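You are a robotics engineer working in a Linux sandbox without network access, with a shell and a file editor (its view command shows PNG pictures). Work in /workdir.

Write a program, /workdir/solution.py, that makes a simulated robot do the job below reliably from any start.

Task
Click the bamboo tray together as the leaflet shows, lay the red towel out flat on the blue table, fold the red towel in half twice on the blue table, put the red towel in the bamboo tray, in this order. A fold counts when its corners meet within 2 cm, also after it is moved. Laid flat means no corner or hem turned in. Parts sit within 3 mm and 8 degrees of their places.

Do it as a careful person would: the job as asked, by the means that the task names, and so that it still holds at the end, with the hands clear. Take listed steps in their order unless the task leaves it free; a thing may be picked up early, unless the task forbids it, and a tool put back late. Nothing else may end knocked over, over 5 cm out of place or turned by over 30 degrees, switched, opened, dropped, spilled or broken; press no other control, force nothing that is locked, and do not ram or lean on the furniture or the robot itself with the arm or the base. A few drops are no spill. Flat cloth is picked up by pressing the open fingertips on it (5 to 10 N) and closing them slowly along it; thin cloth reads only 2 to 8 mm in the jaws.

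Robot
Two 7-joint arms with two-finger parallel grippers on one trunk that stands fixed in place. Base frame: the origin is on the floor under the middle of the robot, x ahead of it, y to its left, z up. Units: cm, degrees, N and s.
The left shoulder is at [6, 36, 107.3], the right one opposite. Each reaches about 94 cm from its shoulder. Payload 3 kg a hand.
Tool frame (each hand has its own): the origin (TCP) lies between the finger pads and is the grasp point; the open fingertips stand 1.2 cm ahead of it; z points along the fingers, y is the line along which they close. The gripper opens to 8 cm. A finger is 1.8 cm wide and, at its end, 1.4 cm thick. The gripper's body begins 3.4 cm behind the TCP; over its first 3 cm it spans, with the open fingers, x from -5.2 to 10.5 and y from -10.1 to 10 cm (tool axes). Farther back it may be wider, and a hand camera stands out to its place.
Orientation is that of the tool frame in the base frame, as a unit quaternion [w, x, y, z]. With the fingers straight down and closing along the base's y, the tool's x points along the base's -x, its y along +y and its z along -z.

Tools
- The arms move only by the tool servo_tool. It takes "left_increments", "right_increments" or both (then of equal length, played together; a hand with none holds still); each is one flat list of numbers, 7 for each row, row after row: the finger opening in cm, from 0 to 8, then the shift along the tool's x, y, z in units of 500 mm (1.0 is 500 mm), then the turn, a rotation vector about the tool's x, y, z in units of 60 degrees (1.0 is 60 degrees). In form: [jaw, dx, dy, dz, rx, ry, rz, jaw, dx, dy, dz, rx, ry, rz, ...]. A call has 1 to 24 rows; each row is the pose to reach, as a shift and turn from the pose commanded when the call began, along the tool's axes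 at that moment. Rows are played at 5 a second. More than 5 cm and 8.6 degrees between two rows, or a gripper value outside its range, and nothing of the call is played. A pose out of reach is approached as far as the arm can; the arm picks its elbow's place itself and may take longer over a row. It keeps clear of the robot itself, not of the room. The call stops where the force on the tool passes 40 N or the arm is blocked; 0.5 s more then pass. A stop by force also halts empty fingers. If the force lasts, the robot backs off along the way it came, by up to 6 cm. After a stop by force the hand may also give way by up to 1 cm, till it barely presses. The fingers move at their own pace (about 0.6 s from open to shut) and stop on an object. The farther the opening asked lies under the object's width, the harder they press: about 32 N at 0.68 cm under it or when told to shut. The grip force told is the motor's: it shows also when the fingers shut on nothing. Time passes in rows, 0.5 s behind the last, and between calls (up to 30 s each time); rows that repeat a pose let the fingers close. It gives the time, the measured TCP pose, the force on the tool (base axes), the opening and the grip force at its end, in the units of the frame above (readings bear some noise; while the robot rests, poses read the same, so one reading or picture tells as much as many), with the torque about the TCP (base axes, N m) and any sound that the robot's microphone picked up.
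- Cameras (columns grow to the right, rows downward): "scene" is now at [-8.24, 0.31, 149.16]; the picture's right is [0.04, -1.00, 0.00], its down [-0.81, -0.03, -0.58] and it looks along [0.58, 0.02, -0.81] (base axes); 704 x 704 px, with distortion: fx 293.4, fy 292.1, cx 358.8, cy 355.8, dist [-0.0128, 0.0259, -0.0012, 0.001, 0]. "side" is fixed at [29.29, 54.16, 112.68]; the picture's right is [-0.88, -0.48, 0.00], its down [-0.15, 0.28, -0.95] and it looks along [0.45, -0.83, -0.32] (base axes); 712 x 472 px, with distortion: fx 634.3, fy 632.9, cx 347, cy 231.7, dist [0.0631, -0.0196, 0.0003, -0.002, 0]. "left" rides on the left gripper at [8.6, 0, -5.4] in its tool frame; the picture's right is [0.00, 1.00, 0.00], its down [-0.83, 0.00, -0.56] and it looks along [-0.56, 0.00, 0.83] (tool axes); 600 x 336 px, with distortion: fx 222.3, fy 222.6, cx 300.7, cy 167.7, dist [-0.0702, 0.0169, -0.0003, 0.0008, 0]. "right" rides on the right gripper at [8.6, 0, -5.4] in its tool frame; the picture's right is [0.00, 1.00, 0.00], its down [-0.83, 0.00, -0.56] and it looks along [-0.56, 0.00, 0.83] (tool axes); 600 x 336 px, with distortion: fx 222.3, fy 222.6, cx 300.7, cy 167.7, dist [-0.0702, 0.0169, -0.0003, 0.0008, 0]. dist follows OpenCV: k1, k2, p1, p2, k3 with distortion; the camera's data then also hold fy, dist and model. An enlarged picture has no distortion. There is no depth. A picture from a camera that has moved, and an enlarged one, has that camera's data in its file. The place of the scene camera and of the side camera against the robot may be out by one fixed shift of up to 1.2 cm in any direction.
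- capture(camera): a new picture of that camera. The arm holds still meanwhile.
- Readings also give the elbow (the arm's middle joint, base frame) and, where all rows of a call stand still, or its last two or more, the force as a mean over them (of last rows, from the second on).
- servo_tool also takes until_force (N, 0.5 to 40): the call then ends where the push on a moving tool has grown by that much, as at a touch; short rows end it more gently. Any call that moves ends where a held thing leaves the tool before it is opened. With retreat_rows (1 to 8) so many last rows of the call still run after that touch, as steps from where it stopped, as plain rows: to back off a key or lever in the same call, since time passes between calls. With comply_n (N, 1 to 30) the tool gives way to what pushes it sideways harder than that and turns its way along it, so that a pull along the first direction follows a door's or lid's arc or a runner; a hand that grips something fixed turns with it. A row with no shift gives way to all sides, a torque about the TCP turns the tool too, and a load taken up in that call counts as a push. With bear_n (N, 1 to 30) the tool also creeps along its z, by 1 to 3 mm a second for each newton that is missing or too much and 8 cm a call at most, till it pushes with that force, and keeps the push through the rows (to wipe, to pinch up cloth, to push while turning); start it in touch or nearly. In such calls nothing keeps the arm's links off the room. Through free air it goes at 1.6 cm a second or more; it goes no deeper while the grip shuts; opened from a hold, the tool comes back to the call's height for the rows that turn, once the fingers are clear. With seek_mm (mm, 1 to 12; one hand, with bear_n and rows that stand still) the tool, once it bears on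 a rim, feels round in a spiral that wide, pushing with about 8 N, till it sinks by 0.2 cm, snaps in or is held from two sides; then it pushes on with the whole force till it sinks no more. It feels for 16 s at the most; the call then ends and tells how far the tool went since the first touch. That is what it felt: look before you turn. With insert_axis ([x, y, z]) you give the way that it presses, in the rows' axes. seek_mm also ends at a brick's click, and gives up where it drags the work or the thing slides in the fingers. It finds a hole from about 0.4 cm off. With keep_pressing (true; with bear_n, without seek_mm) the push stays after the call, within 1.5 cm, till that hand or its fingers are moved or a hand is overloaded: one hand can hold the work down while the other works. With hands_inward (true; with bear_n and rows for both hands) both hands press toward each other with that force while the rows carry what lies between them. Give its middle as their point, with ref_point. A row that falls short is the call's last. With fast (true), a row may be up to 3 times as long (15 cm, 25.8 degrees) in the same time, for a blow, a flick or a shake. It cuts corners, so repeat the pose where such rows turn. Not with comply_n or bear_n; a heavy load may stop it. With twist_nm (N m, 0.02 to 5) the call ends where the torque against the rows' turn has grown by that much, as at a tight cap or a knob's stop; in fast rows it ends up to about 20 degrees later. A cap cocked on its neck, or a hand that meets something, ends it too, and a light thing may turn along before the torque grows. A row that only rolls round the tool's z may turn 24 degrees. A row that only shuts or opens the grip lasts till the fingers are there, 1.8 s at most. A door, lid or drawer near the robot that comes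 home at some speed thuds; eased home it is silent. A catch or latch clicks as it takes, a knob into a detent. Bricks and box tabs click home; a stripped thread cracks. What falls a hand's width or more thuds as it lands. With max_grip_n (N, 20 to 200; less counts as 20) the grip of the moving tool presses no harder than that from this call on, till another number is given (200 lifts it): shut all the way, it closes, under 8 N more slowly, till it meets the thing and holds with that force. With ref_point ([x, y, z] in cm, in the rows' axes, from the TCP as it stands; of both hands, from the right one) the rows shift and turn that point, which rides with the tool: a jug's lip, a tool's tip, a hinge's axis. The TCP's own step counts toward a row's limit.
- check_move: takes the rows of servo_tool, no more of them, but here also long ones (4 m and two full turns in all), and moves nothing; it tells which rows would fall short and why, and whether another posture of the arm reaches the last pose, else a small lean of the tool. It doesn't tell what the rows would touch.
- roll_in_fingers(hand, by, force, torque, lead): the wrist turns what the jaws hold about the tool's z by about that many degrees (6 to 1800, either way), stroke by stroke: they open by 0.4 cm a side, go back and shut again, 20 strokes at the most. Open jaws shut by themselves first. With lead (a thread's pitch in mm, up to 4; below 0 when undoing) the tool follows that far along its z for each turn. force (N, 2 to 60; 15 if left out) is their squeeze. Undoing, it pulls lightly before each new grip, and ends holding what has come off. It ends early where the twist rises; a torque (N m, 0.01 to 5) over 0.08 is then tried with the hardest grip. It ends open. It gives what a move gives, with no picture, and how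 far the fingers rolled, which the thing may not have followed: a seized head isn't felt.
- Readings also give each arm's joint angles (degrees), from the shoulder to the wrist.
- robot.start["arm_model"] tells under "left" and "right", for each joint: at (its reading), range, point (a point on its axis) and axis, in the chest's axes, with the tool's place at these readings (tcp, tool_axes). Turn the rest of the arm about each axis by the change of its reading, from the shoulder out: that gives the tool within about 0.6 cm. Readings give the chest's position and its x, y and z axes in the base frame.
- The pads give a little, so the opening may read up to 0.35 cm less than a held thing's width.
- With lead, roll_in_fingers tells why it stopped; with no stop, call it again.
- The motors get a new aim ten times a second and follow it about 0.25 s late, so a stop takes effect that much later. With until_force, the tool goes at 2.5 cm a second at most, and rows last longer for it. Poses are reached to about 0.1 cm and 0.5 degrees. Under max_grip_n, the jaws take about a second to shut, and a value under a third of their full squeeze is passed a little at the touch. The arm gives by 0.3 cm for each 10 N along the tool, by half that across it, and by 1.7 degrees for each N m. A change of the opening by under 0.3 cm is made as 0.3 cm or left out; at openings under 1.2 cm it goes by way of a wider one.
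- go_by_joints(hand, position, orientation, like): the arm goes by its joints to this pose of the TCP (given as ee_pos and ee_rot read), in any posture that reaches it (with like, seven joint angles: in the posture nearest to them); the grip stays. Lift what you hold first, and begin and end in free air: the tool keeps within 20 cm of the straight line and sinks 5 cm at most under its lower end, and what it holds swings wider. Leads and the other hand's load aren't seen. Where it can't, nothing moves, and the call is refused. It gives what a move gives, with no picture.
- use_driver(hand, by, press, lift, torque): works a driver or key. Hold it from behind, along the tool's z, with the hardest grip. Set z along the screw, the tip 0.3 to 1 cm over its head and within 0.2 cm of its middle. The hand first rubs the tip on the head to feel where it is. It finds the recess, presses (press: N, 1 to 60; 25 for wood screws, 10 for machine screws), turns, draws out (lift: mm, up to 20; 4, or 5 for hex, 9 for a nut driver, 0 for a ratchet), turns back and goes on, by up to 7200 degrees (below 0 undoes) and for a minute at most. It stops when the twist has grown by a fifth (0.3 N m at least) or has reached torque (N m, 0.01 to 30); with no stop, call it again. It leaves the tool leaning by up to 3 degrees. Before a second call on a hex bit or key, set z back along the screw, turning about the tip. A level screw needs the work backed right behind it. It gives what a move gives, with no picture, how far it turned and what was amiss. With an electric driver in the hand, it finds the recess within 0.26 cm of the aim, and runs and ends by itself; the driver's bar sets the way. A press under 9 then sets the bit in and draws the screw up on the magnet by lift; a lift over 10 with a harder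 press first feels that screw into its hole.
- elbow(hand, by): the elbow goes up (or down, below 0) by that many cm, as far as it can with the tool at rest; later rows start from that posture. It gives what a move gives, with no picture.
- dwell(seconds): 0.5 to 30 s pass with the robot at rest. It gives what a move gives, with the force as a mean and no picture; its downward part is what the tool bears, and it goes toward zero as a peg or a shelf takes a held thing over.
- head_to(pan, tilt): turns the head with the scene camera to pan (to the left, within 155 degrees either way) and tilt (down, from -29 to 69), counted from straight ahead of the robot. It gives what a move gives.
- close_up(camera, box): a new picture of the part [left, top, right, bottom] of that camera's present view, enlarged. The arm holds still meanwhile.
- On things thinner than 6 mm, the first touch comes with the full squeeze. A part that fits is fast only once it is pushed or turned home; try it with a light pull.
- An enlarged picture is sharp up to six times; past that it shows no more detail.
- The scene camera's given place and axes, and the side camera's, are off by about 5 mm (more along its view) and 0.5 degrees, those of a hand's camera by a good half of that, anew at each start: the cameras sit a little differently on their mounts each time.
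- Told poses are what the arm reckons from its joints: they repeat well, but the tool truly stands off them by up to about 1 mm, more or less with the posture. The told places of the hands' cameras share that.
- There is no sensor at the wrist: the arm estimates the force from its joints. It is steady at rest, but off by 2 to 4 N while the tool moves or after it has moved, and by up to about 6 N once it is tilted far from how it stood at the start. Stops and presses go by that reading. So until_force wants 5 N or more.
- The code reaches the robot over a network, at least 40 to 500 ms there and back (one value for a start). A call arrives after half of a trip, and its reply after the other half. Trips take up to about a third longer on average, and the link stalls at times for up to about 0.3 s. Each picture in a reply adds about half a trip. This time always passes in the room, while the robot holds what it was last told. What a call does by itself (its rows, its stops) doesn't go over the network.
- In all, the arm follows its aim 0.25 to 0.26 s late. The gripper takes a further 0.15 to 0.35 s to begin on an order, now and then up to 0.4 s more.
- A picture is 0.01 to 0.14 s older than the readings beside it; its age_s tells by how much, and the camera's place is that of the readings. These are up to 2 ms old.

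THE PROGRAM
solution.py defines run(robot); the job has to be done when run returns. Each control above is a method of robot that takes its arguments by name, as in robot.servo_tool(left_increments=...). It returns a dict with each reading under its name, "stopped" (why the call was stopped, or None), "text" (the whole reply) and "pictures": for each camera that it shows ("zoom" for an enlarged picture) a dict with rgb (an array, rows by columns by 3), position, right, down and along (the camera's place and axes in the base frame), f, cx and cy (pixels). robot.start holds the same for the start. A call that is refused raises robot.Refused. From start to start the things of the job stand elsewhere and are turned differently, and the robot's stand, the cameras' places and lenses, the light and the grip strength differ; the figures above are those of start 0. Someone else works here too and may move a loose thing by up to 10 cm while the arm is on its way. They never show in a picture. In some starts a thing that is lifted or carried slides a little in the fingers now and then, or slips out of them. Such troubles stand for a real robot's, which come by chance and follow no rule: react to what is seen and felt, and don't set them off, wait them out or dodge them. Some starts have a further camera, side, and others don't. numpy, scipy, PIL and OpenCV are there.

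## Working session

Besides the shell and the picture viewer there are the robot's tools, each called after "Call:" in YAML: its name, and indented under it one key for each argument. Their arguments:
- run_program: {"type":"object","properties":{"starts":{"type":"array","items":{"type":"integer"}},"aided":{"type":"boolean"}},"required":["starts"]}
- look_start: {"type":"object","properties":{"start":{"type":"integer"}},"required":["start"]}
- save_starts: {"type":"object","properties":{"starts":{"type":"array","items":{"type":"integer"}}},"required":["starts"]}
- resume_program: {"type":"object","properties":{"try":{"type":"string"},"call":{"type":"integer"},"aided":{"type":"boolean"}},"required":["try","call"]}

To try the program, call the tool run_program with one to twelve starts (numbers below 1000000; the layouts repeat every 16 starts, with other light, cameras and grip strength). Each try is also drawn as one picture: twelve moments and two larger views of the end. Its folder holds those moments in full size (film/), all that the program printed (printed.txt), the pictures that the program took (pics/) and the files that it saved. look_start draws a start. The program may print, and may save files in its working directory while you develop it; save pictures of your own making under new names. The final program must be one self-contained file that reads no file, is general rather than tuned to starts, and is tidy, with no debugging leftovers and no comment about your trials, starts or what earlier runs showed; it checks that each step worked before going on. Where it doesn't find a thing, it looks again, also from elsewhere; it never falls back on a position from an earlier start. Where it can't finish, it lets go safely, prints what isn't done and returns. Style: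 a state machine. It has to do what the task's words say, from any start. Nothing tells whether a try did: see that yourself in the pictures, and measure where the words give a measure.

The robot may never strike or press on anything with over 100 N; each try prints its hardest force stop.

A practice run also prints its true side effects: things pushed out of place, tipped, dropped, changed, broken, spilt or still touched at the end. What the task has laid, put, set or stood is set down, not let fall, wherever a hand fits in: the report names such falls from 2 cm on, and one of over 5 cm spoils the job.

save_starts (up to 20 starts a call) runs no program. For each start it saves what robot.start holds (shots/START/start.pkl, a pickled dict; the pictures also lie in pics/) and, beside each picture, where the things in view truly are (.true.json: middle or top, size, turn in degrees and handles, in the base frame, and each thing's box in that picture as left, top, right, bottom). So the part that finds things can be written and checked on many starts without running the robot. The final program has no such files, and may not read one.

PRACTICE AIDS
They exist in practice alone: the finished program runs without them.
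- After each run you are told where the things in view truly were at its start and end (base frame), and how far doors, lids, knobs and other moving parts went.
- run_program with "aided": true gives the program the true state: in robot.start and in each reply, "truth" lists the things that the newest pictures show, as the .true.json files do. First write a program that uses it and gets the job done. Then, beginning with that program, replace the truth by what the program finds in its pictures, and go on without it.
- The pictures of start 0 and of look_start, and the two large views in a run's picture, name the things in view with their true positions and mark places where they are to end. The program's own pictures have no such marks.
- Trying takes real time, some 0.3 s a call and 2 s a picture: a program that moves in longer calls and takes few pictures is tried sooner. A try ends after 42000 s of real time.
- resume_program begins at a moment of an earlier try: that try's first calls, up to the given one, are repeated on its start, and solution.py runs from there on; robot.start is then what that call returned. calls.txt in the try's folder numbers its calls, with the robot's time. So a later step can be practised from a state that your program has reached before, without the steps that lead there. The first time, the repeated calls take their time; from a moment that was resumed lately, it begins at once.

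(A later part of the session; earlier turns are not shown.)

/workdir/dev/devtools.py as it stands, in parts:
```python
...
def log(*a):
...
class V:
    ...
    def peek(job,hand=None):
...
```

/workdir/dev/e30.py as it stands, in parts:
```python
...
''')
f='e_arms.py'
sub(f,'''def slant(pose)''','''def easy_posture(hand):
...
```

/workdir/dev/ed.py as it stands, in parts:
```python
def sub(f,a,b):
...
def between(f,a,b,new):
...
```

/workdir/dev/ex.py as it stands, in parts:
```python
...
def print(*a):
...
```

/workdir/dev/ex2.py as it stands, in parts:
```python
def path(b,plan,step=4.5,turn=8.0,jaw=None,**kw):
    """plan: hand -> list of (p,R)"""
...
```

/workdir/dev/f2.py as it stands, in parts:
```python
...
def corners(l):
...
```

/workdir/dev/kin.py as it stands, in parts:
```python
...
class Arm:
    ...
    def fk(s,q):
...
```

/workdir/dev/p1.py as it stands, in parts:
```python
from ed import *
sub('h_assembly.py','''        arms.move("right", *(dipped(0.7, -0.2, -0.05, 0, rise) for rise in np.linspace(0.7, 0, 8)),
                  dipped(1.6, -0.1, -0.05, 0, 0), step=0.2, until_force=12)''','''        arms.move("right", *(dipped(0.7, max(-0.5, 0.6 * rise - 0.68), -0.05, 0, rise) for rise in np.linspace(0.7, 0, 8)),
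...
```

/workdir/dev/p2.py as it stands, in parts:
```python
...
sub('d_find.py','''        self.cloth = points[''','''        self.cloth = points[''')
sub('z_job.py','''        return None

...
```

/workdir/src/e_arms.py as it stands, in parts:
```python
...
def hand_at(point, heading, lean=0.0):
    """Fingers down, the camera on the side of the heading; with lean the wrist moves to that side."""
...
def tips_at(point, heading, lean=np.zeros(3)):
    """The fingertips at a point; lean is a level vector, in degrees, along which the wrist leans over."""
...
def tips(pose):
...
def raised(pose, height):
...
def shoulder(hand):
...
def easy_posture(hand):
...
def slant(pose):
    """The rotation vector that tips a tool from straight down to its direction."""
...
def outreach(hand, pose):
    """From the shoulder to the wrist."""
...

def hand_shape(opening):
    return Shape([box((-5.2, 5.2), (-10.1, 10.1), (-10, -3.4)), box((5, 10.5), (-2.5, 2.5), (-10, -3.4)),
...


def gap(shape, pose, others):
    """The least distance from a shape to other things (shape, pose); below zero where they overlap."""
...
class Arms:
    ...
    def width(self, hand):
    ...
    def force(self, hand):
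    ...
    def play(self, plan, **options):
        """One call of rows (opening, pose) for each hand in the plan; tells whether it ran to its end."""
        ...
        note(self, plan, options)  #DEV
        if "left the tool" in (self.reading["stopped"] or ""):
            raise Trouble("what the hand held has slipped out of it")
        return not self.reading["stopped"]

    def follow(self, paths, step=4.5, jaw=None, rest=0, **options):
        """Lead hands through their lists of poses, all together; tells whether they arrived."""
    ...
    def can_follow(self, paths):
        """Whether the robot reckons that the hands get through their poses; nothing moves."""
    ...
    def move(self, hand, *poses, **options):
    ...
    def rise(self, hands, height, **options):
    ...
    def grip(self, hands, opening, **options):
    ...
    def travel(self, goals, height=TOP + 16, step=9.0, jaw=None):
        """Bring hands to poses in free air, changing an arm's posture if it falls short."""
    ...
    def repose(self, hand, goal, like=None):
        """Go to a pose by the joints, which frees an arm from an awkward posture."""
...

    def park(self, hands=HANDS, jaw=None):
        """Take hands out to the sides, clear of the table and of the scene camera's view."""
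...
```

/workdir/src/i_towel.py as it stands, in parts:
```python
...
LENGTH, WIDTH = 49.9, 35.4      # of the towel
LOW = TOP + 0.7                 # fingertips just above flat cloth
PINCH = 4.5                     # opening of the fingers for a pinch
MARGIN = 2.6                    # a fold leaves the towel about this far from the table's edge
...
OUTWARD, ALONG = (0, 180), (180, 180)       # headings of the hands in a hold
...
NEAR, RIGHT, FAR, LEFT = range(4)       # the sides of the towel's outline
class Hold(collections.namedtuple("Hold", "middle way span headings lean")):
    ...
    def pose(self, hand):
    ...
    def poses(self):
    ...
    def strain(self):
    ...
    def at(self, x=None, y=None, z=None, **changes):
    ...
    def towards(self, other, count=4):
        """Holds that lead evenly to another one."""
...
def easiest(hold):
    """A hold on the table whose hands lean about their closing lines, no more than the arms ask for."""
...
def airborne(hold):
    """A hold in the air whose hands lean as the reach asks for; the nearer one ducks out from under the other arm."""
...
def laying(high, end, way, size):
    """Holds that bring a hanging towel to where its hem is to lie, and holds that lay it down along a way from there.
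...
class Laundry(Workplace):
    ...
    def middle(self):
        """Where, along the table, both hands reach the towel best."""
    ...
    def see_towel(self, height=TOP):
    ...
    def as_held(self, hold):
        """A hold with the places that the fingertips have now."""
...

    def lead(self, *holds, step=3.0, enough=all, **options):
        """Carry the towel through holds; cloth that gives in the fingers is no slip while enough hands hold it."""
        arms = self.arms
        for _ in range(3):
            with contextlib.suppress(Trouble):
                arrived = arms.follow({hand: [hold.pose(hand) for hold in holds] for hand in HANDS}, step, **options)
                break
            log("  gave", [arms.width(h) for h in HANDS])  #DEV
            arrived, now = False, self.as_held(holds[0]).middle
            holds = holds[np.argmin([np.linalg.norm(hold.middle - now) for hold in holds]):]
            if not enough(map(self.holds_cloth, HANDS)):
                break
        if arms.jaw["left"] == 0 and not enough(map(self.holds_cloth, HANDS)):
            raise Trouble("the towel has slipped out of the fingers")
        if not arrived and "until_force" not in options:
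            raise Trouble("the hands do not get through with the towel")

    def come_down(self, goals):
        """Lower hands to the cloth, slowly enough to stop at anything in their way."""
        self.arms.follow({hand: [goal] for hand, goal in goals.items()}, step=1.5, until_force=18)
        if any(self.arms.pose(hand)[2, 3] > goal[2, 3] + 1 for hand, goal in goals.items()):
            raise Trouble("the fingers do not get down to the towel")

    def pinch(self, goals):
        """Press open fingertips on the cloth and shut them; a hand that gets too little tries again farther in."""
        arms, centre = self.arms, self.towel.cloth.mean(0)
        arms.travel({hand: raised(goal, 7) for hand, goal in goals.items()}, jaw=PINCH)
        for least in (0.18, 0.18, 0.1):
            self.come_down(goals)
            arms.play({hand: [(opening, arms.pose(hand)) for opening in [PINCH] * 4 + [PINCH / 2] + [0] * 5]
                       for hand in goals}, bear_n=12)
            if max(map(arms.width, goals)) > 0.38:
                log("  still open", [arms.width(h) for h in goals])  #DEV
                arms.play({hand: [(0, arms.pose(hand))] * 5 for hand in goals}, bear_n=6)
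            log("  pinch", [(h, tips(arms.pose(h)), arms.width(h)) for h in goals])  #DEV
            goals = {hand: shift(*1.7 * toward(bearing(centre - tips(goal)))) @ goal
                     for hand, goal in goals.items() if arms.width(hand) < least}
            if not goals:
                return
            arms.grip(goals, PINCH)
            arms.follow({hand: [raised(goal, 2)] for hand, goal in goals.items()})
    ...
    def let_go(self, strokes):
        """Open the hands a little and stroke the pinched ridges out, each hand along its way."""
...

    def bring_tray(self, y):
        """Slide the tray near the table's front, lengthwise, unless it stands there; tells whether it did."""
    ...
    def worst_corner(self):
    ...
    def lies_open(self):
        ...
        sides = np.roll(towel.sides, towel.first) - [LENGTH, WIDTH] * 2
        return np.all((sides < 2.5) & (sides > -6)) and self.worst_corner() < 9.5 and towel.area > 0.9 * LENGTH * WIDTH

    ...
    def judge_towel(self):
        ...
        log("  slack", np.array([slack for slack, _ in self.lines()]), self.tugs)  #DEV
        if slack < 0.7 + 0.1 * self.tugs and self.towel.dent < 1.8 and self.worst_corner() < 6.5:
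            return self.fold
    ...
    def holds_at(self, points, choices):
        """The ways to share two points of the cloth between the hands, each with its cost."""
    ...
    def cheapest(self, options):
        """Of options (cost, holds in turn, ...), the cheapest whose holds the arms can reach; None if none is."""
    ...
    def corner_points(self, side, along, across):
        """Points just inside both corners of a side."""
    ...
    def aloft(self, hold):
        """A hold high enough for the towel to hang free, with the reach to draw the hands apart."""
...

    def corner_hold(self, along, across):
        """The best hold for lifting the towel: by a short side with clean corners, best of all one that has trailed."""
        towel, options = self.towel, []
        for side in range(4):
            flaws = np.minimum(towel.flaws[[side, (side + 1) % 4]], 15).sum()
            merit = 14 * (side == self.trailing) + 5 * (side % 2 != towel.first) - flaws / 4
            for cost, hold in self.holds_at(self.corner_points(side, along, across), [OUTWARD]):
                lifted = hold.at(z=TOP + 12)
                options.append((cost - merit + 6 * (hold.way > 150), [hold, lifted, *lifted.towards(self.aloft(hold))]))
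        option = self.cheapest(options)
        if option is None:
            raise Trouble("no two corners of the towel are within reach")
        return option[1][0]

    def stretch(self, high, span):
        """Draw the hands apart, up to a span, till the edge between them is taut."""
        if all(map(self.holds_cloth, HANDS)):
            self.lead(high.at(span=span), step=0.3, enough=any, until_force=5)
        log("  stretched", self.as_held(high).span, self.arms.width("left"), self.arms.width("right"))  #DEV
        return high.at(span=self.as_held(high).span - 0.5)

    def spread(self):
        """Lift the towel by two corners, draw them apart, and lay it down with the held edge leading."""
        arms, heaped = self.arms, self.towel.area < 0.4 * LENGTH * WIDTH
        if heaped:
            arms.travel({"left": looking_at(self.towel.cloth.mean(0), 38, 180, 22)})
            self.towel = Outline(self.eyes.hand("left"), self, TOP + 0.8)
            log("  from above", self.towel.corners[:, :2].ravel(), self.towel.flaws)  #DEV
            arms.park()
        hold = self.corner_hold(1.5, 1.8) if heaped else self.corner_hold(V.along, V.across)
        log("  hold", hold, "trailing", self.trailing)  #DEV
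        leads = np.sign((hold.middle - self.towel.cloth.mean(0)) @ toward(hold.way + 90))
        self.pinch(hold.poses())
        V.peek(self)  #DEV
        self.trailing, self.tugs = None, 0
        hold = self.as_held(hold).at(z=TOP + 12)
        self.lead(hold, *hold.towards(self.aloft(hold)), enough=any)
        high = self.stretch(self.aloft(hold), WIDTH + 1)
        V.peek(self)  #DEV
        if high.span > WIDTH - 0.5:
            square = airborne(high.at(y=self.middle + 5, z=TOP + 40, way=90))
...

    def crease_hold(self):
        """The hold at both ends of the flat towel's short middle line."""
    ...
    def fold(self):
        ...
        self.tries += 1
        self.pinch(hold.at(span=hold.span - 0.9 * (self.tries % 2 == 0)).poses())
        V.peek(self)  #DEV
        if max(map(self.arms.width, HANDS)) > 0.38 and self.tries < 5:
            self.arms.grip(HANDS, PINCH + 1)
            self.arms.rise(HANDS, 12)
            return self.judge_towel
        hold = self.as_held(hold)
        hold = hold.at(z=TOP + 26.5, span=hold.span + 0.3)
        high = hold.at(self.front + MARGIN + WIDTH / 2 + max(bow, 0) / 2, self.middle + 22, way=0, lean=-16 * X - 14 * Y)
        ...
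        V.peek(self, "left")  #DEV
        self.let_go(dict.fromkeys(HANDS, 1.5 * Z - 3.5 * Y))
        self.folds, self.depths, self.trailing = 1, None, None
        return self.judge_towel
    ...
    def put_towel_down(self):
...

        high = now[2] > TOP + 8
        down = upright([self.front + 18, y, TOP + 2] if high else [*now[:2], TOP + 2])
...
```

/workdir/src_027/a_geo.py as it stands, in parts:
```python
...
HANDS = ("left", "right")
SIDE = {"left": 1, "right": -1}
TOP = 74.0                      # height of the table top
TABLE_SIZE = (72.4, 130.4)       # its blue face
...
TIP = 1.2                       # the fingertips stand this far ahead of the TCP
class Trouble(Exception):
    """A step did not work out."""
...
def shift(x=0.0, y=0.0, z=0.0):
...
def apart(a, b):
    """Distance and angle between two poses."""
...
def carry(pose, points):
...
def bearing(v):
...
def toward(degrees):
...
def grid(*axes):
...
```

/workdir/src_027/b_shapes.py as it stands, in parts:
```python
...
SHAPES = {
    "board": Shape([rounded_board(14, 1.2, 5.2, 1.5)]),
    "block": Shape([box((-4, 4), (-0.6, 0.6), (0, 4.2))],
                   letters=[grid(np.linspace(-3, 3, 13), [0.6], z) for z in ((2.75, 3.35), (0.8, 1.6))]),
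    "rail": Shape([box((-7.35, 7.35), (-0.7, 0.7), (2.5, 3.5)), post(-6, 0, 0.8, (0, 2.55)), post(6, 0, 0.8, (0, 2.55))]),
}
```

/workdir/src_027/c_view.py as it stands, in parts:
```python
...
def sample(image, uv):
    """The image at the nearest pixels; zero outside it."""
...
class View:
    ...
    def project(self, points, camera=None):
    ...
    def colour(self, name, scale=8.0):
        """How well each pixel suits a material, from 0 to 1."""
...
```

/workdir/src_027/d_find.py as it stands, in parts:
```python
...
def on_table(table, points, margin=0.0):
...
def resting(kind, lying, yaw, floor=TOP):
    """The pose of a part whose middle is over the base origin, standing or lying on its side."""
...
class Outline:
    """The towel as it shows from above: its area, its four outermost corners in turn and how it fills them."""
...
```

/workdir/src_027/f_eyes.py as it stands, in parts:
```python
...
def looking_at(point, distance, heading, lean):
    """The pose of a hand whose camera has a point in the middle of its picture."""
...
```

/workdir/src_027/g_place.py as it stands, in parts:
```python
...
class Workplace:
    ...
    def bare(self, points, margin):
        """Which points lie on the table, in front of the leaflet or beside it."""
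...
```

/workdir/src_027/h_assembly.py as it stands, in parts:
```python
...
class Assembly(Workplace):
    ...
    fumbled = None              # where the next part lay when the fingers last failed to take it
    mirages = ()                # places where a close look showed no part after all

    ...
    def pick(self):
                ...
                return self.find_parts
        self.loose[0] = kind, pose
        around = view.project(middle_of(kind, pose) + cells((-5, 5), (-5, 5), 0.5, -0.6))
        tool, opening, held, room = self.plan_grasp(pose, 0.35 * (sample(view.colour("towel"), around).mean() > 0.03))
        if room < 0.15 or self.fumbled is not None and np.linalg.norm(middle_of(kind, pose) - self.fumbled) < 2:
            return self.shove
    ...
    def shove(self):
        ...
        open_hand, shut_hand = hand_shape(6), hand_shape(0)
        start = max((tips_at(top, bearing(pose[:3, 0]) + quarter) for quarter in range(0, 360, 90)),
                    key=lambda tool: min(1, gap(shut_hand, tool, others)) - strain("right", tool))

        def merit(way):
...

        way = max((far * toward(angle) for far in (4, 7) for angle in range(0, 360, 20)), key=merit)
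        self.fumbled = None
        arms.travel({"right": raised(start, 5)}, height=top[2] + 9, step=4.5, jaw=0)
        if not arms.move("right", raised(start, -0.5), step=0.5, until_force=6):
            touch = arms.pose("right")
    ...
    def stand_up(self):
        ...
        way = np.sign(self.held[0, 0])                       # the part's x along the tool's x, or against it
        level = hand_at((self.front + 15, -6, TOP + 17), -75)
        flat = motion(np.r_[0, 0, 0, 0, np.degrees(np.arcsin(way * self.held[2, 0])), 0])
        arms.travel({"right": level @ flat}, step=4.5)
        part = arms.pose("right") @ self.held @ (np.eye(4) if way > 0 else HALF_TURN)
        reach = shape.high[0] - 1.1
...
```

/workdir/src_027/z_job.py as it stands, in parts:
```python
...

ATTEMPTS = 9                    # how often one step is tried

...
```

View /workdir/dev/m.png

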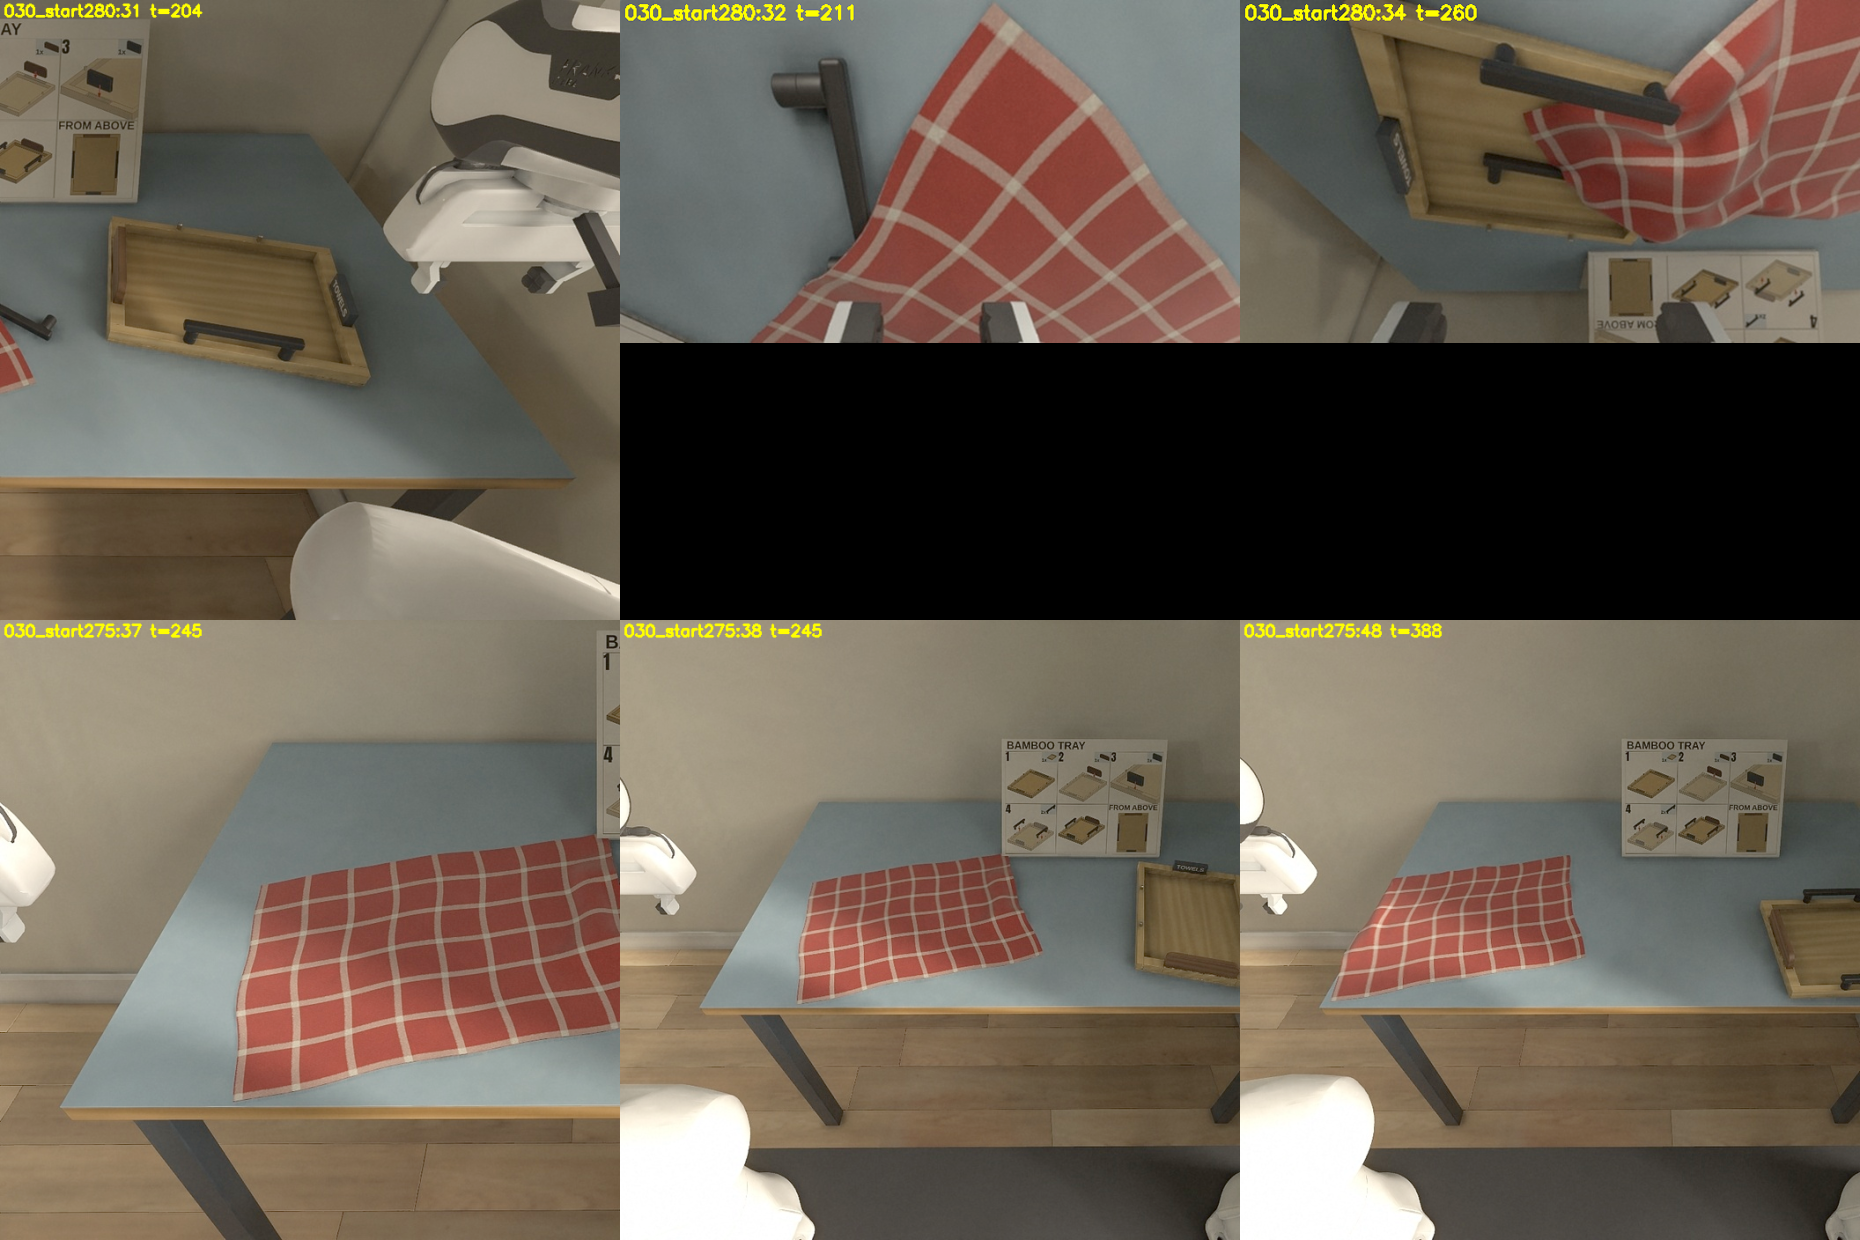

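```bash
cd /workdir; sed -n 258,280p src/i_towel.py; cat dev/ed.py dev/dry.py; cat dev/f2.py
```

```text
        return self.smooth if self.tugs < 4 else self.spread

    def effort(self, hold):
        """Zero for a hold that the arms reach with ease and with room round the hands."""
        room = min(gap(hand_shape(PINCH), pose, self.obstacles()) for pose in hold.poses().values())
        cramped = max(0, 26 - hold.span) * abs(toward(hold.way)[0]) / 2 + 2 * max(0, 16 - hold.span)
        return 4 * hold.strain() + 4 * max(0, 1.5 - room) + cramped + (abs(hold.way - 90) / 105) ** 6

    def holds_at(self, points, choices):
        """The ways to share two points of the cloth between the hands, each with its cost."""
        usable = self.towel.cloth[self.bare(self.towel.cloth, 3)]
        if not len(usable):
            raise Trouble("the towel does not lie on the table")
        near = [point if self.bare(point, 1.5) else usable[np.linalg.norm(usable - point, axis=1).argmin()]
                for point in points]
        for (left, right), headings in itertools.product((near, near[::-1]), choices):
            hold = easiest(Hold((left + right) / 2, wrap(bearing(left - right), 90), np.linalg.norm(left - right),
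                                headings, 0 * X))
            turned = sum(abs(wrap(hold.way + heading - 180)) for heading in headings) / 360
            failed = sum(all(apart(hold.pose(hand), old.pose(hand))[0] < 5 for hand in HANDS) for old in self.in_vain)
            yield self.effort(hold) + turned + np.linalg.norm(np.subtract(near, points)) / 2 + 8 * failed, hold

    def cheapest(self, options):
def sub(f,a,b):
    f='/workdir/src/'+f; s=open(f).read(); assert s.count(a)==1,(f,s.count(a),a); open(f,'w').write(s.replace(a,b))
def between(f,a,b,new):
    f='/workdir/src/'+f; s=open(f).read(); i=s.index(a); j=s.index(b,i+1) if b else len(s); open(f,'w').write(s[:i]+new+s[j:])
"""dry run of the towel states with an ideal robot and drawn outlines"""
import sys,os,subprocess
subprocess.run(['python3','/workdir/dev/build.py','x1.py']); os.chdir('/tmp')
exec(open('/workdir/solution.py').read())
QUIET=len(sys.argv)>1
def log(*a):
    if not QUIET: print(*['%.2f'%x if isinstance(x,(float,np.floating)) else x for x in a])
def note(*a): pass
V.peeks=False
class Fake:
    class Refused(Exception): pass
    def __init__(s):
        s.P={h:hand_at((35,50*SIDE[h],108),180) for h in HANDS}; s.w={h:8 for h in HANDS}; s.t=0; s.start=s.read(); s.worst={}
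    def read(s):
        r={'t':s.t,'stopped':None,'text':'','pictures':{}}
        for h in HANDS:
            r.update({h+'_ee_pos':spot(s.P[h]),h+'_ee_rot':np.roll(Rotation.from_matrix(s.P[h][:3,:3]).as_quat(),1),h+'_gripper_width':s.w[h] or .33,h+'_wrist_force':[0,0,0],h+'_elbow':[0,35*SIDE[h],130],h+'_joint angles':np.array([27,-42,0,155,0,67,26])*[SIDE[h],1,1,1,1,1,SIDE[h]]})
        return r
    def servo_tool(s,**k):
        for h in HANDS:
            if h+'_increments' not in k: continue
            rows=np.reshape(k[h+'_increments'],(-1,7)); assert len(rows)<=24; P0=prev=s.P[h]
            for row in rows:
                P=P0@motion(row[1:]*np.repeat([50,60],3)); assert np.all(apart(prev,P)<np.array([5,8.6])*(3 if k.get('fast') else 1)),apart(prev,P); prev=P
                st=strain(h,P); low=carry(P,hand_shape(row[0]).prisms[0].corners)
                key=(STATE[0],h)
                if st>s.worst.get(key,(.3,))[0]: s.worst[key]=(round(st,1),spot(P).round(),round(winding(h,P)))
                g=gap(HAND,P,[(TOPBOX,shift(job.front,0,TOP))]) if P[2,3]<TOP+10 else 9
                if g<.5: print('   BODY',STATE[0],h,round(g,1),spot(P))
            s.P[h]=P; s.w[h]=rows[-1,0]
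        s.t+=len(rows)*.2+.9
        if k.get('until_force')==5 and STATE[0]=='spread':
            m=(spot(s.P['left'])+spot(s.P['right']))/2
            d=spot(s.P['left'])-spot(s.P['right']); sp=min(np.linalg.norm(d),41 if V.lay=='B' else 24)
            for h in HANDS: s.P[h]=placed(s.P[h],spot(s.P[h])-SIDE[h]*unit(d)*(np.linalg.norm(d)-sp)/2)
        return s.read()
    def check_move(s,**k): return {'text':'every row is in reach'}
    def go_by_joints(s,hand,position,orientation,like=None):
        P=shift(*position); P[:3,:3]=Rotation.from_quat(np.roll(orientation,-1)).as_matrix(); s.P[hand]=P; return s.read()
HAND=Shape([box((-5.2,10.5),(-10.1,10.1),(-6.4,-3.4))],pitch=1); TOPBOX=Shape([box((0,70),(-60,60),(-2,0))],pitch=6)
class FV:
    n=0; truth=[]
    def __init__(s,poly): s.m=cv2.fillPoly(np.zeros((1200,1600),np.float32),[np.rint(s.project(np.array(poly))).astype(np.int32)],1)
    def project(s,p): return np.stack([800-p[...,1]*8,1100-p[...,0]*8],-1)
    def colour(s,n): return s.m if n=='towel' else 1-s.m
def rect(x,y,dx,dy,yaw=0): return carry(shift(x,y,TOP)@turn(Z,yaw),[(-dx/2,dy/2,0),(-dx/2,-dy/2,0),(dx/2,-dy/2,0),(dx/2,dy/2,0)])
STATE=['']
for front,cy,first,lay in ((45.3,-15,'flat','A'),(30.3,-5,'turned','A'),(40.3,5,'heap','A'),(40.3,-15,'heap','B'),(35.3,0,'heap','B'),(45.3,-5,'heap','B'),(45.3,-5,'turned','B')):
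    print('#####',front,cy,first,lay); V.lay=lay
    robot=Fake(); job=Job(robot); job.table=shift(front,cy,TOP); job.seated=[0,1,2,3]; job.calibrated=True; job.leaflet=shift(front+44,cy,TOP); job.tray=shift(front+14.5,job.middle-50,TOP)@turn(Z,90); m=job.middle
    poly=[{'flat':rect(front+23,cy+25,35.4,49.9,4),'turned':rect(front+23,cy+33,35.4,49.9,26),'heap':rect(front+24,cy+20,20,19)}[first]]
    job.eyes.scene=lambda x,y: FV(poly[0]); job.eyes.hand=lambda h: FV(poly[0]); job.follow_tray=lambda: None; job.slide_tray=lambda g: setattr(job,'tray',g)
    state=job.judge_towel; n=0; ns=0
    while state and n<30 and STATE[0]!='stow' or n==0:
        STATE[0]=name=state.__name__; n+=1
        if name!='judge_towel': print('==',name,round(robot.t))
        if name=='spread' and job.trailing is None: pass
        if name=='fold_again': poly[0]=rect(front+18,m,30,25)
        state=state()
        if name=='spread': ns+=1; poly[0]=rect(front+19,13,34,49.9) if ns>1 else rect(front+19,13,30,47,3)
        if name in('smooth','drag'): poly[0]=rect(front+20,m+5,35.4,49.9)
        if name=='fold': poly[0]=rect(front+20.3,m,35.4,25,2)
        if name=='fold_again': poly[0]=rect(front+11.5,m,17.7,25)
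        if name=='draw_to_edge': poly[0]=rect(front-1.9+17.7/job.folds,m,35.4/job.folds,25)
    print(round(robot.t),robot.worst)
"""f2.py RUN...: error budget of the second fold and of stowing"""
import sys,re,glob,numpy as np
np.set_printoptions(precision=1,suppress=True,linewidth=200,floatmode='fixed',sign=' ')
def corners(l):
    m=re.search(r'\[((?:-?[\d.]+, ){11}-?[\d.]+)\]',l); return np.array(eval(m[1])).reshape(4,3) if m else None
def vec(s): return np.array([float(x) for x in s.replace(',',' ').split()])
for run in sys.argv[1:]:
  for d in sorted(glob.glob(f'/workdir/runs/{run}_start*'),key=lambda d:int(d.split('start')[1])%16):
    st=None; o=None; line=''; prev=None; top=None
    for l in open(d+'/log.txt'):
        w=l[7:].split()
        if not w: continue
        if w[0]=='==': st=w[1]; n=0; continue
        C=corners(l)
        if w[0]=='variant': var=' '.join(w[1:])
        if st=='fold' and w[0]=='seen' and 'GAPS' in l and C is not None and n==0:
            n=1; P=sorted([(0,3),(1,2)],key=lambda p:C[p[0],0]); up=int(C[[3,2],2].sum()>C[[0,1],2].sum())
            line+='\n%s L%-2d f1 %s'%(d[-12:].replace('_start',' '),int(d.split('start')[1])%16,'ccw' if (up==1)==(P[0]==(0,3)) else 'cw ')+''.join(' %s'%((C[b]-C[a])*(1 if up else -1))[:2] for a,b in P)
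        if st=='fold_again' and w[0]=='out':
            A=[vec(x) for x in re.findall(r'\[([^\],]*)\]',l)[:3]]; taken=float(w[2]); top=np.argsort(C[:,2])[2:]; bot=np.argsort(C[:,2])[:2]
            o=' | taken %.1f true %s tail err %s'%(taken,np.sort(np.linalg.norm((C[top]-A[0])[:,[0,2]],axis=1)),np.array([A[1][0]-C[bot,0].min(),A[1][1]-C[bot,1].max()]))
        if st=='fold_again' and w[0]=='peek' and o: tip=vec(re.search(r'array\(\[(.*?)\]',l)[1]); line+=o; o=None; n=1
        def rep(C): return 'mean %s in %s %s g%.1f'%((C[top].mean(0)-C[bot].mean(0))[:2],np.ptp(C[top],axis=0)[:2],np.ptp(C[bot],axis=0)[:2],max(np.linalg.norm(a-b) for a in C for b in C))
        if st=='fold_again' and w[0]=='seen' and n==1 and C is not None: n=2; line+=' land %s\n        f2 %s'%(np.array([tip[0]-C[top,0].min(),C[top,1].max()-tip[1]]),rep(C))
        if w[0]=='FINAL' and C is not None and top is not None: line+=' | stow '+rep(C)+' dz %.1f'%np.ptp(C[:,2])
    print(line,end='')
print()
```

```bash
cd /workdir/dev; python3 f2.py 026 027 | cut -c1-200
```

```text
027 256 L0  f1 ccw [ 1.6  1.0] [ 1.3 -1.2] | taken 2.6 true [ 1.2  2.3] tail err [-0.1  0.4] land [ 2.9  2.2]
        f2 mean [ 0.5  0.3] in [ 1.6  0.9] [ 1.0  0.1] g2.0 | stow mean [ 1.7  0.6] in [ 1.9  1.1] [ 1.3  0.2] g3.5 dz 0.4
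027 257 L1  f1 ccw [ 0.8  0.8] [ 0.7  0.3] | taken 1.8 true [ 2.4  2.6] tail err [-0.0  0.1] land [ 3.2  1.8]
        f2 mean [-0.8  0.0] in [ 0.4  0.5] [ 0.1  0.6] g1.2
027 261 L5  f1 ccw [ 1.1  0.4] [ 0.8 -0.3] | taken 2.0 true [ 2.1  2.8] tail err [-0.3  0.1] land [ 3.5  1.9]
        f2 mean [-0.8 -0.1] in [ 0.9  0.3] [ 0.5  0.3] g1.6 | stow mean [-0.6 -0.4] in [ 1.1  0.3] [ 0.2  0.2] g1.9 dz 1.4
027 262 L6  f1 cw  [-1.0 -0.2] [-0.7  0.4] | taken 2.0 true [ 1.1  2.4] tail err [ 0.2 -0.1] land [ 2.7  2.0]
        f2 mean [ 0.5  0.6] in [ 0.8  0.0] [ 1.2  1.3] g2.0 | stow mean [ 1.4  1.0] in [ 0.4  0.1] [ 1.0  1.6] g2.9 dz 1.0
027 269 L13 f1 cw  [-0.3  0.9] [-0.8  1.0] | taken 2.0 true [ 1.5  2.2] tail err [-0.0  0.1] land [ 2.7  1.8]
        f2 mean [-0.2  0.3] in [ 0.4  0.6] [ 1.2  1.5] g1.9
```

```bash
cd /workdir/dev; cp -r ../src ../src_030; python3 - <<'E'
from kin import *
A=arms(0)['left']
for q in ([0,20,0,110,0,50,0],[0,22,0,100,0,58,0],[0,25,0,100,0,55,0]):
    p,R,_,_=A.fk(np.radians(q)); print(q,p.round(1),R.round(2).tolist())
print(np.degrees(A.lim).round())
E
cat > e32.py <<'E'
from ed import *
T='i_towel.py'
sub('e_arms.py','''def hand_shape(opening):''','''def resting(pose, opening):
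    """A pose raised or lowered till its lowest fingertip just meets the table."""
    return raised(pose, TOP - carry(pose, grid((-0.9, 0.9), (-opening / 2 - 1.4, opening / 2 + 1.4), [TIP]))[:, 2].min())


def hand_shape(opening):''')
between('e_arms.py','    def park(self',None,'''    def reach_out(self, hand):
        """Swing an elbow forward over its shoulder; led round the outside, it could not follow the hand inward."""
        self.repose(hand, hand_at((66, 36 * SIDE[hand], 100), 180), [0, 22, 0, 104, 0, 54, 0])

    def park(self, hands=HANDS, jaw=None):
        """Take hands out to the sides, clear of the table and of the scene camera's view."""
        goals, step = {hand: hand_at((35, 50 * SIDE[hand], 108), 180) for hand in hands}, 9
        for hand, goal in goals.items():
            if abs(self.reading[hand + "_joint angles"][0]) > 100 and self.reading[hand + "_elbow"][2] < 120:
                log("  low elbow", hand, self.reading[hand + "_elbow"], self.reading[hand + "_joint angles"])  #DEV
                step = 3
                self.rise([hand], max(0, TOP + 20 - self.pose(hand)[2, 3]), step=step)
                with contextlib.suppress(Trouble):
                    self.repose(hand, goal, easy_posture(hand))
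        away = {hand: goal for hand, goal in goals.items() if np.any(apart(self.pose(hand), goal) > [1, 3])}
        if away:
            self.travel(away, TOP + 22, step, jaw)
        for hand, goal in goals.items():
            twisted = np.abs(np.subtract(self.reading[hand + "_joint angles"], easy_posture(hand))).max() > 60
            if twisted or SIDE[hand] * self.reading[hand + "_elbow"][1] < 27:
                self.repose(hand, goal, easy_posture(hand))
''')
between(T,'    def lead(self','    def bring_tray(','''    def lead(self, *holds, step=3.0, enough=all, **options):
        """Carry the towel through holds; cloth that gives in the fingers is no slip while enough hands hold it."""
        arms = self.arms
        for _ in range(3):
            with contextlib.suppress(Trouble):
                arms.follow({hand: [hold.pose(hand) for hold in holds] for hand in HANDS}, step, **options)
                break
            log("  gave", [arms.width(h) for h in HANDS])  #DEV
            now = self.as_held(holds[0]).middle
            holds = holds[np.argmin([np.linalg.norm(hold.middle - now) for hold in holds]):]
            if not enough(map(self.holds_cloth, HANDS)):
                break
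        if arms.jaw["left"] == 0 and not enough(map(self.holds_cloth, HANDS)):
            raise Trouble("the towel has slipped out of the fingers")
        if "until_force" not in options and any(np.any(apart(arms.pose(hand), holds[-1].pose(hand)) > [2.5, 8])
                                                for hand in HANDS):
            raise Trouble("the hands do not get through with the towel")

    def bear_on(self, plan, force):
        """Set the fingertips down on the cloth and play rows (opening, pose) on it, with the arms sprung by a force."""
        arms, under = self.arms, LAYER * (2 ** self.folds - 1)
        plan = {hand: [(opening, raised(resting(pose, opening), under)) for opening, pose in rows]
                for hand, rows in plan.items()}
        arms.follow({hand: [rows[0][1]] for hand, rows in plan.items()}, step=1.5, until_force=25)
        heights = {hand: arms.pose(hand)[2, 3] - rows[0][1][2, 3] for hand, rows in plan.items()}
        log("    down", [(round(heights[h], 2), arms.force(h)[2]) for h in plan], arms.reading["stopped"] or "")  #DEV
        if max(heights.values()) > 1.3:
            raise Trouble("the fingers do not get down to the towel")
        sprung = not arms.reading["stopped"]        # then the rows count from the aim, which lies under the fingertips
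        arms.play({hand: [(opening, raised(pose, heights[hand] * (1 + sprung) - GIVE * force)) for opening, pose in rows]
                   for hand, rows in plan.items()})
        log("    bore", [(tips(arms.pose(h)), arms.force(h)[2], arms.width(h)) for h in plan])  #DEV

    def pinch(self, hold):
        """Press open fingertips on the cloth and shut them; a hand that gets too little tries again farther in."""
        arms, goals, centre = self.arms, hold.poses(), self.towel.cloth.mean(0)
        if np.linalg.norm(outreach("left", goals["left"])[:2]) > 50:
            arms.reach_out("left")
        arms.travel({hand: raised(goal, 7) for hand, goal in goals.items()}, jaw=PINCH)
        for least in (0.18, 0.18, 0.1):
            arms.follow({hand: [raised(goal, 2.5)] for hand, goal in goals.items()}, step=2.5, jaw=PINCH)
            with contextlib.suppress(Slip):
                self.bear_on({hand: [(opening, goal) for opening in [PINCH] * 2 + [PINCH / 2] + [0] * 4]
                              for hand, goal in goals.items()}, 12)
            with contextlib.suppress(Slip):
                arms.rise(goals, 0.9, rest=3)
            log("  pinch", [(h, tips(arms.pose(h)), arms.width(h), np.round(arms.reading[h + "_joint angles"][:3]).astype(int).tolist()) for h in goals])  #DEV
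            goals = {hand: shift(*1.7 * toward(bearing(centre - tips(goal)))) @ goal
                     for hand, goal in goals.items() if not least <= arms.width(hand) < 2}
            if not goals:
                return self.as_held(hold)
            arms.grip(goals, PINCH)
        raise Trouble("the towel does not come up in the fingers")

    def unpinch(self, way):
        """Open the fingers on the cloth so that the leading ones draw the ridge flat, and pull the slack after it."""
        rows = [(0, 0), (1.6, 0), (3.2, 0.8), (4.8, 1.6), (4.8, 2.4), (4.8, 3.2), (4.8, 4), (4.8, 4)]
        self.bear_on({hand: [(opening, shift(*ahead * way) @ self.arms.pose(hand)) for opening, ahead in rows]
                      for hand in HANDS}, 6)

    def slide(self, paths):
        """Press the fingertips on the cloth and slide it along paths with them."""
        self.arms.travel({hand: raised(path[0], 4) for hand, path in paths.items()}, jaw=1.3)
        self.bear_on({hand: [(1.3, pose) for pose in path[:1] * 2 + path + path[-1:]] for hand, path in paths.items()}, 10)
        self.arms.rise(paths, 8)

    def tug(self, hold, goal):
        """Slide the cloth with both hands from one hold to another."""
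        steps = int(np.clip(max(apart(hold.pose(hand), goal.pose(hand)) @ [0.7, 0.15] for hand in HANDS) + 3, 4, 19))
        self.slide({hand: [step.pose(hand) for step in [hold, *hold.towards(goal, steps)]] for hand in HANDS})
        self.in_vain = ()

    def draw_towel_aside(self):
        """Draw the towel to the left by its left edge, to bare what lies under it."""
        cloth = self.see_towel().cloth
        strip = cloth[(np.abs(cloth[:, 0] - np.median(cloth[:, 0])) < 3) & on_table(self.table, cloth, 1)]
        x, y = strip[:, 0].mean(), strip[:, 1].max() - 3
        far = min(12, self.table[1, 3] + TABLE_SIZE[1] / 2 - 3 - y)
        if strip[:, 1].min() > self.table[1, 3] + 20 or far < 2:
            raise Trouble(f"the {self.kind} is not in sight")
        self.slide({"left": [tips_at((x, y + way, LOW), 180) for way in np.linspace(0, far, 12)]})
        self.bared += 1
        return self.find_parts

''')
sub(T,'PINCH = 4.5 ','LAYER = 0.13                    # thickness of the cloth\nGIVE = 0.03                     # how far an arm gives for each newton\nPINCH = 4.5 ')
sub(T,'''        return np.all((sides < 2.5) & (sides > -6)) and self.worst_corner() < 9.5 and towel.area > 0.9 * LENGTH * WIDTH''',
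'''        unseen = 0 if self.bare(towel.rim, 0.6).all() else 4        # some of it may hang over the table's edge
        return (np.all((sides < 2.5) & (sides > -6 - unseen)) and self.worst_corner() < 9.5
                and towel.area > (0.9 * LENGTH - unseen / 2) * WIDTH)''')
sub(T,'slack < 0.7 + 0.1 * self.tugs','slack < 0.7 + 0.2 * self.tugs')
sub(T,'+ 2 * max(0, 16 - hold.span)','+ 8 * max(0, 15.5 - hold.span)')
sub(T,'8 * failed, hold','15 * failed, hold')
between(T,'    def corner_hold(','    def crease_hold(','''    def corner_hold(self, along, across):
        """The best hold for lifting the towel: by a short side with clean corners, best of all one that has trailed."""
        towel, options = self.towel, []
        for side in range(4):
            flaws = np.minimum(towel.flaws[[side, (side + 1) % 4]], 15).sum()
            merit = 14 * (side == self.trailing) + 5 * (side % 2 != towel.first) - flaws / 4
            for cost, hold in self.holds_at(self.corner_points(side, along, across), [OUTWARD]):
                lifted = hold.at(z=TOP + 12)
                options.append((cost - merit + 6 * (hold.way > 150), [hold, lifted, *lifted.towards(self.aloft(hold))]))
        option = self.cheapest(options)
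        if option is None:
            raise Trouble("no two corners of the towel are within reach")
        return option[1][0]

    def stretch(self, high, span):
        """Draw the hands apart in one go, up to a span, till the edge between them is taut."""
        self.lead(high.at(span=span), step=max(0.3, (span - high.span) / 44), until_force=5)
        log("  stretched", self.as_held(high).span, self.arms.width("left"), self.arms.width("right"))  #DEV
        return high.at(span=self.as_held(high).span - 0.5)

    def spread(self):
        """Lift the towel by two corners, draw them apart, and lay it down with the held edge leading."""
        arms, heaped = self.arms, self.towel.area < 0.4 * LENGTH * WIDTH
        if heaped:
            arms.travel({"left": looking_at(self.towel.cloth.mean(0), 38, 180, 22)})
            self.towel = Outline(self.eyes.hand("left"), self, TOP + 0.8)
            log("  from above", self.towel.corners[:, :2].ravel(), self.towel.flaws)  #DEV
            arms.park()
        hold = self.corner_hold(1.5, 1.8) if heaped else self.corner_hold(V.along, V.across)
        log("  hold", hold, "trailing", self.trailing)  #DEV
        leads = np.sign((hold.middle - self.towel.cloth.mean(0)) @ toward(hold.way + 90))
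        hold = self.pinch(hold).at(z=TOP + 12)
        V.peek(self)  #DEV
        self.trailing, self.tugs = None, 0
        self.lead(hold, *hold.towards(self.aloft(hold)))
        high = self.stretch(self.aloft(hold), WIDTH + 1)
        V.peek(self)  #DEV
        if high.span > WIDTH - 0.5:
            square = airborne(high.at(y=self.middle + 5, z=TOP + 40, way=90))
            self.lead(*map(airborne, high.towards(square)))
            high = self.stretch(square, LENGTH - 2)
        across, size = high.at(high.middle[0] - 1.8 * heaped, z=LOW + 0.3, way=0), LENGTH - 5 * heaped
        leftward = [(airborne(across.at(y=y)), RIGHT, size) for y in (34.5, 32, 29.5)]
        rightward = [(easiest(across.at(y=y)), LEFT, size) for y in (-5.5, -3, -0.5, -8)]
        nearward = [(easiest(high.at(self.front + x, self.middle + 5, way=90)), FAR, WIDTH) for x in (6.5, 4.5)]
        sideways = leftward + rightward if leads > 0 else rightward + leftward
        self.trailing = self.lay(high, sideways + nearward if 22 < high.span < WIDTH else nearward)
        self.face *= -leads if self.trailing == LEFT else leads
        self.in_vain = ()
        return self.judge_towel

    def lay(self, high, manners):
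        """Lay the hanging towel down in the first manner (last hold, trailing side, length) that the arms manage."""
        for end, trailing, size in manners:
            way = toward(90 * trailing)
            there, down = laying(high, end, way, size)
            if self.arms.can_follow({hand: [hold.pose(hand) for hold in there + down] for hand in HANDS}):
                break
        log("  lay", down[-1], trailing)  #DEV
        self.lead(*there, rest=5)
        log("  there", *[(self.arms.reading[h + "_elbow"], np.round(self.arms.reading[h + "_joint angles"]).astype(int).tolist()) for h in HANDS])  #DEV
        self.lead(*down, step=2.5, enough=any)
        V.peek(self, "left")  #DEV
        if self.towel.area > 0.6 * LENGTH * WIDTH and max(map(self.arms.width, HANDS)) < 0.33 and V.unpinch:
            self.unpinch(way)
        else:
            self.arms.grip(HANDS, PINCH)
        self.arms.rise(HANDS, 12)
        return trailing

''')
sub(T,'''        self.pinch(hold.at(span=hold.span - 0.9 * (self.tries % 2 == 0)).poses())
        V.peek(self)  #DEV
        if max(map(self.arms.width, HANDS)) > 0.38 and self.tries < 5:
            self.arms.grip(HANDS, PINCH + 1)
            self.arms.rise(HANDS, 12)
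            return self.judge_towel
        hold = self.as_held(hold)
''','''        hold = self.pinch(hold.at(span=hold.span - 0.9 * (self.tries % 2 == 0)))
        V.peek(self)  #DEV
        if max(map(self.arms.width, HANDS)) > 0.38 and self.tries < 5:
            self.unpinch(0 * Y)
            self.arms.rise(HANDS, 12)
            self.tugs = 0
            return self.judge_towel
''')
sub(T,'''        self.let_go(dict.fromkeys(HANDS, 1.5 * Z - 3.5 * Y))
''','''        self.arms.grip(HANDS, 3.0)
        self.lead(low.at(y=self.middle - 16, z=LOW + 1.75), low.at(y=self.middle - 16, z=TOP + 14), step=2)
''')
sub(T,'high = now[2] > TOP + 8','high = now[2] > TOP + 16')
sub('e_arms.py','raise Trouble("what the hand held has slipped out of it")','raise Slip("what the hand held has slipped out of it")')
sub(T,'''            with contextlib.suppress(Trouble):
                arms.follow({hand: [hold''','''            with contextlib.suppress(Slip):
                arms.follow({hand: [hold''')
H='h_assembly.py'
sub(H,'''        self.loose[0] = kind, pose
        around =''','''        self.loose[0] = kind, pose
        if self.bared < 2 and sample(view.colour("towel"), view.project(carry(pose, SHAPES[kind].core))).mean() > 0.08:
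            return self.draw_towel_aside
        around =''')
sub(H,'    mirages = () ','    bared = 0                   # how often the towel was drawn off a part\n    mirages = () ')
sub(H,'''        start = max((tips_at(top, bearing(pose[:3, 0]) + quarter) for quarter in range(0, 360, 90)),
                    key=lambda tool: min(1, gap(shut_hand, tool, others)) - strain("right", tool))
''','''        inward = toward(bearing(shoulder("right") - top))
        start = max((tips_at(top, bearing(pose[:3, 0]) + quarter, lean * inward)
                     for quarter in range(0, 360, 90) for lean in (0, 12, 24, 36)),
                    key=lambda tool: (min(1, gap(shut_hand, tool, others)) - strain("right", tool)
                                      - np.linalg.norm(slant(tool)) / 100))
''')
sub(H,'for far in (4, 7)','for far in (4, 7, 11)')
sub(H,'''        if not arms.move("right", raised(start, -0.5), step=0.5, until_force=6):''','''        if not arms.move("right", raised(start, -0.6), step=0.5, until_force=6):''')
sub(H,'hand_at((self.front + 15, -6, TOP + 17), -75)','hand_at((min(self.front + 19, 61), -6, TOP + 17), -75)')
sub(H,'''        arms.travel({"right": level @ flat}, step=4.5)
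''','''        arms.travel({"right": raised(level @ flat, -7)}, height=TOP + 10, step=4.5)
        arms.move("right", level @ flat, rest=1)
''')
sub('z_job.py','ATTEMPTS = 9 ','ATTEMPTS = 12')
E
python3 e32.py; grep -n -A3 "class Trouble" ../src/a_geo.py; grep -n -A4 "^def grid" ../src/*.py
```

```text
[0, 20, 0, 110, 0, 50, 0] [68.1 36.  95.1] [[-1.0, 0.0, -0.0], [0.0, 1.0, -0.0], [0.0, -0.0, -1.0]]
[0, 22, 0, 100, 0, 58, 0] [71.2 36.  99.4] [[-1.0, 0.0, -0.0], [0.0, 1.0, -0.0], [0.0, -0.0, -1.0]]
[0, 25, 0, 100, 0, 55, 0] [71.8 36.  96.5] [[-1.0, 0.0, -0.0], [0.0, 1.0, -0.0], [0.0, -0.0, -1.0]]
[[-164.  164.]
 [ -99.   99.]
 [-164.  164.]
 [   6.  174.]
 [-164.  164.]
 [ -33.  179.]
 [-209.  119.]]
25:class Trouble(Exception):
26-    """A step did not work out."""
27-
28-
../src/a_geo.py:94:def grid(*axes):
../src/a_geo.py-95-    return np.stack(np.meshgrid(*axes, indexing="ij"), -1).reshape(-1, len(axes))
```

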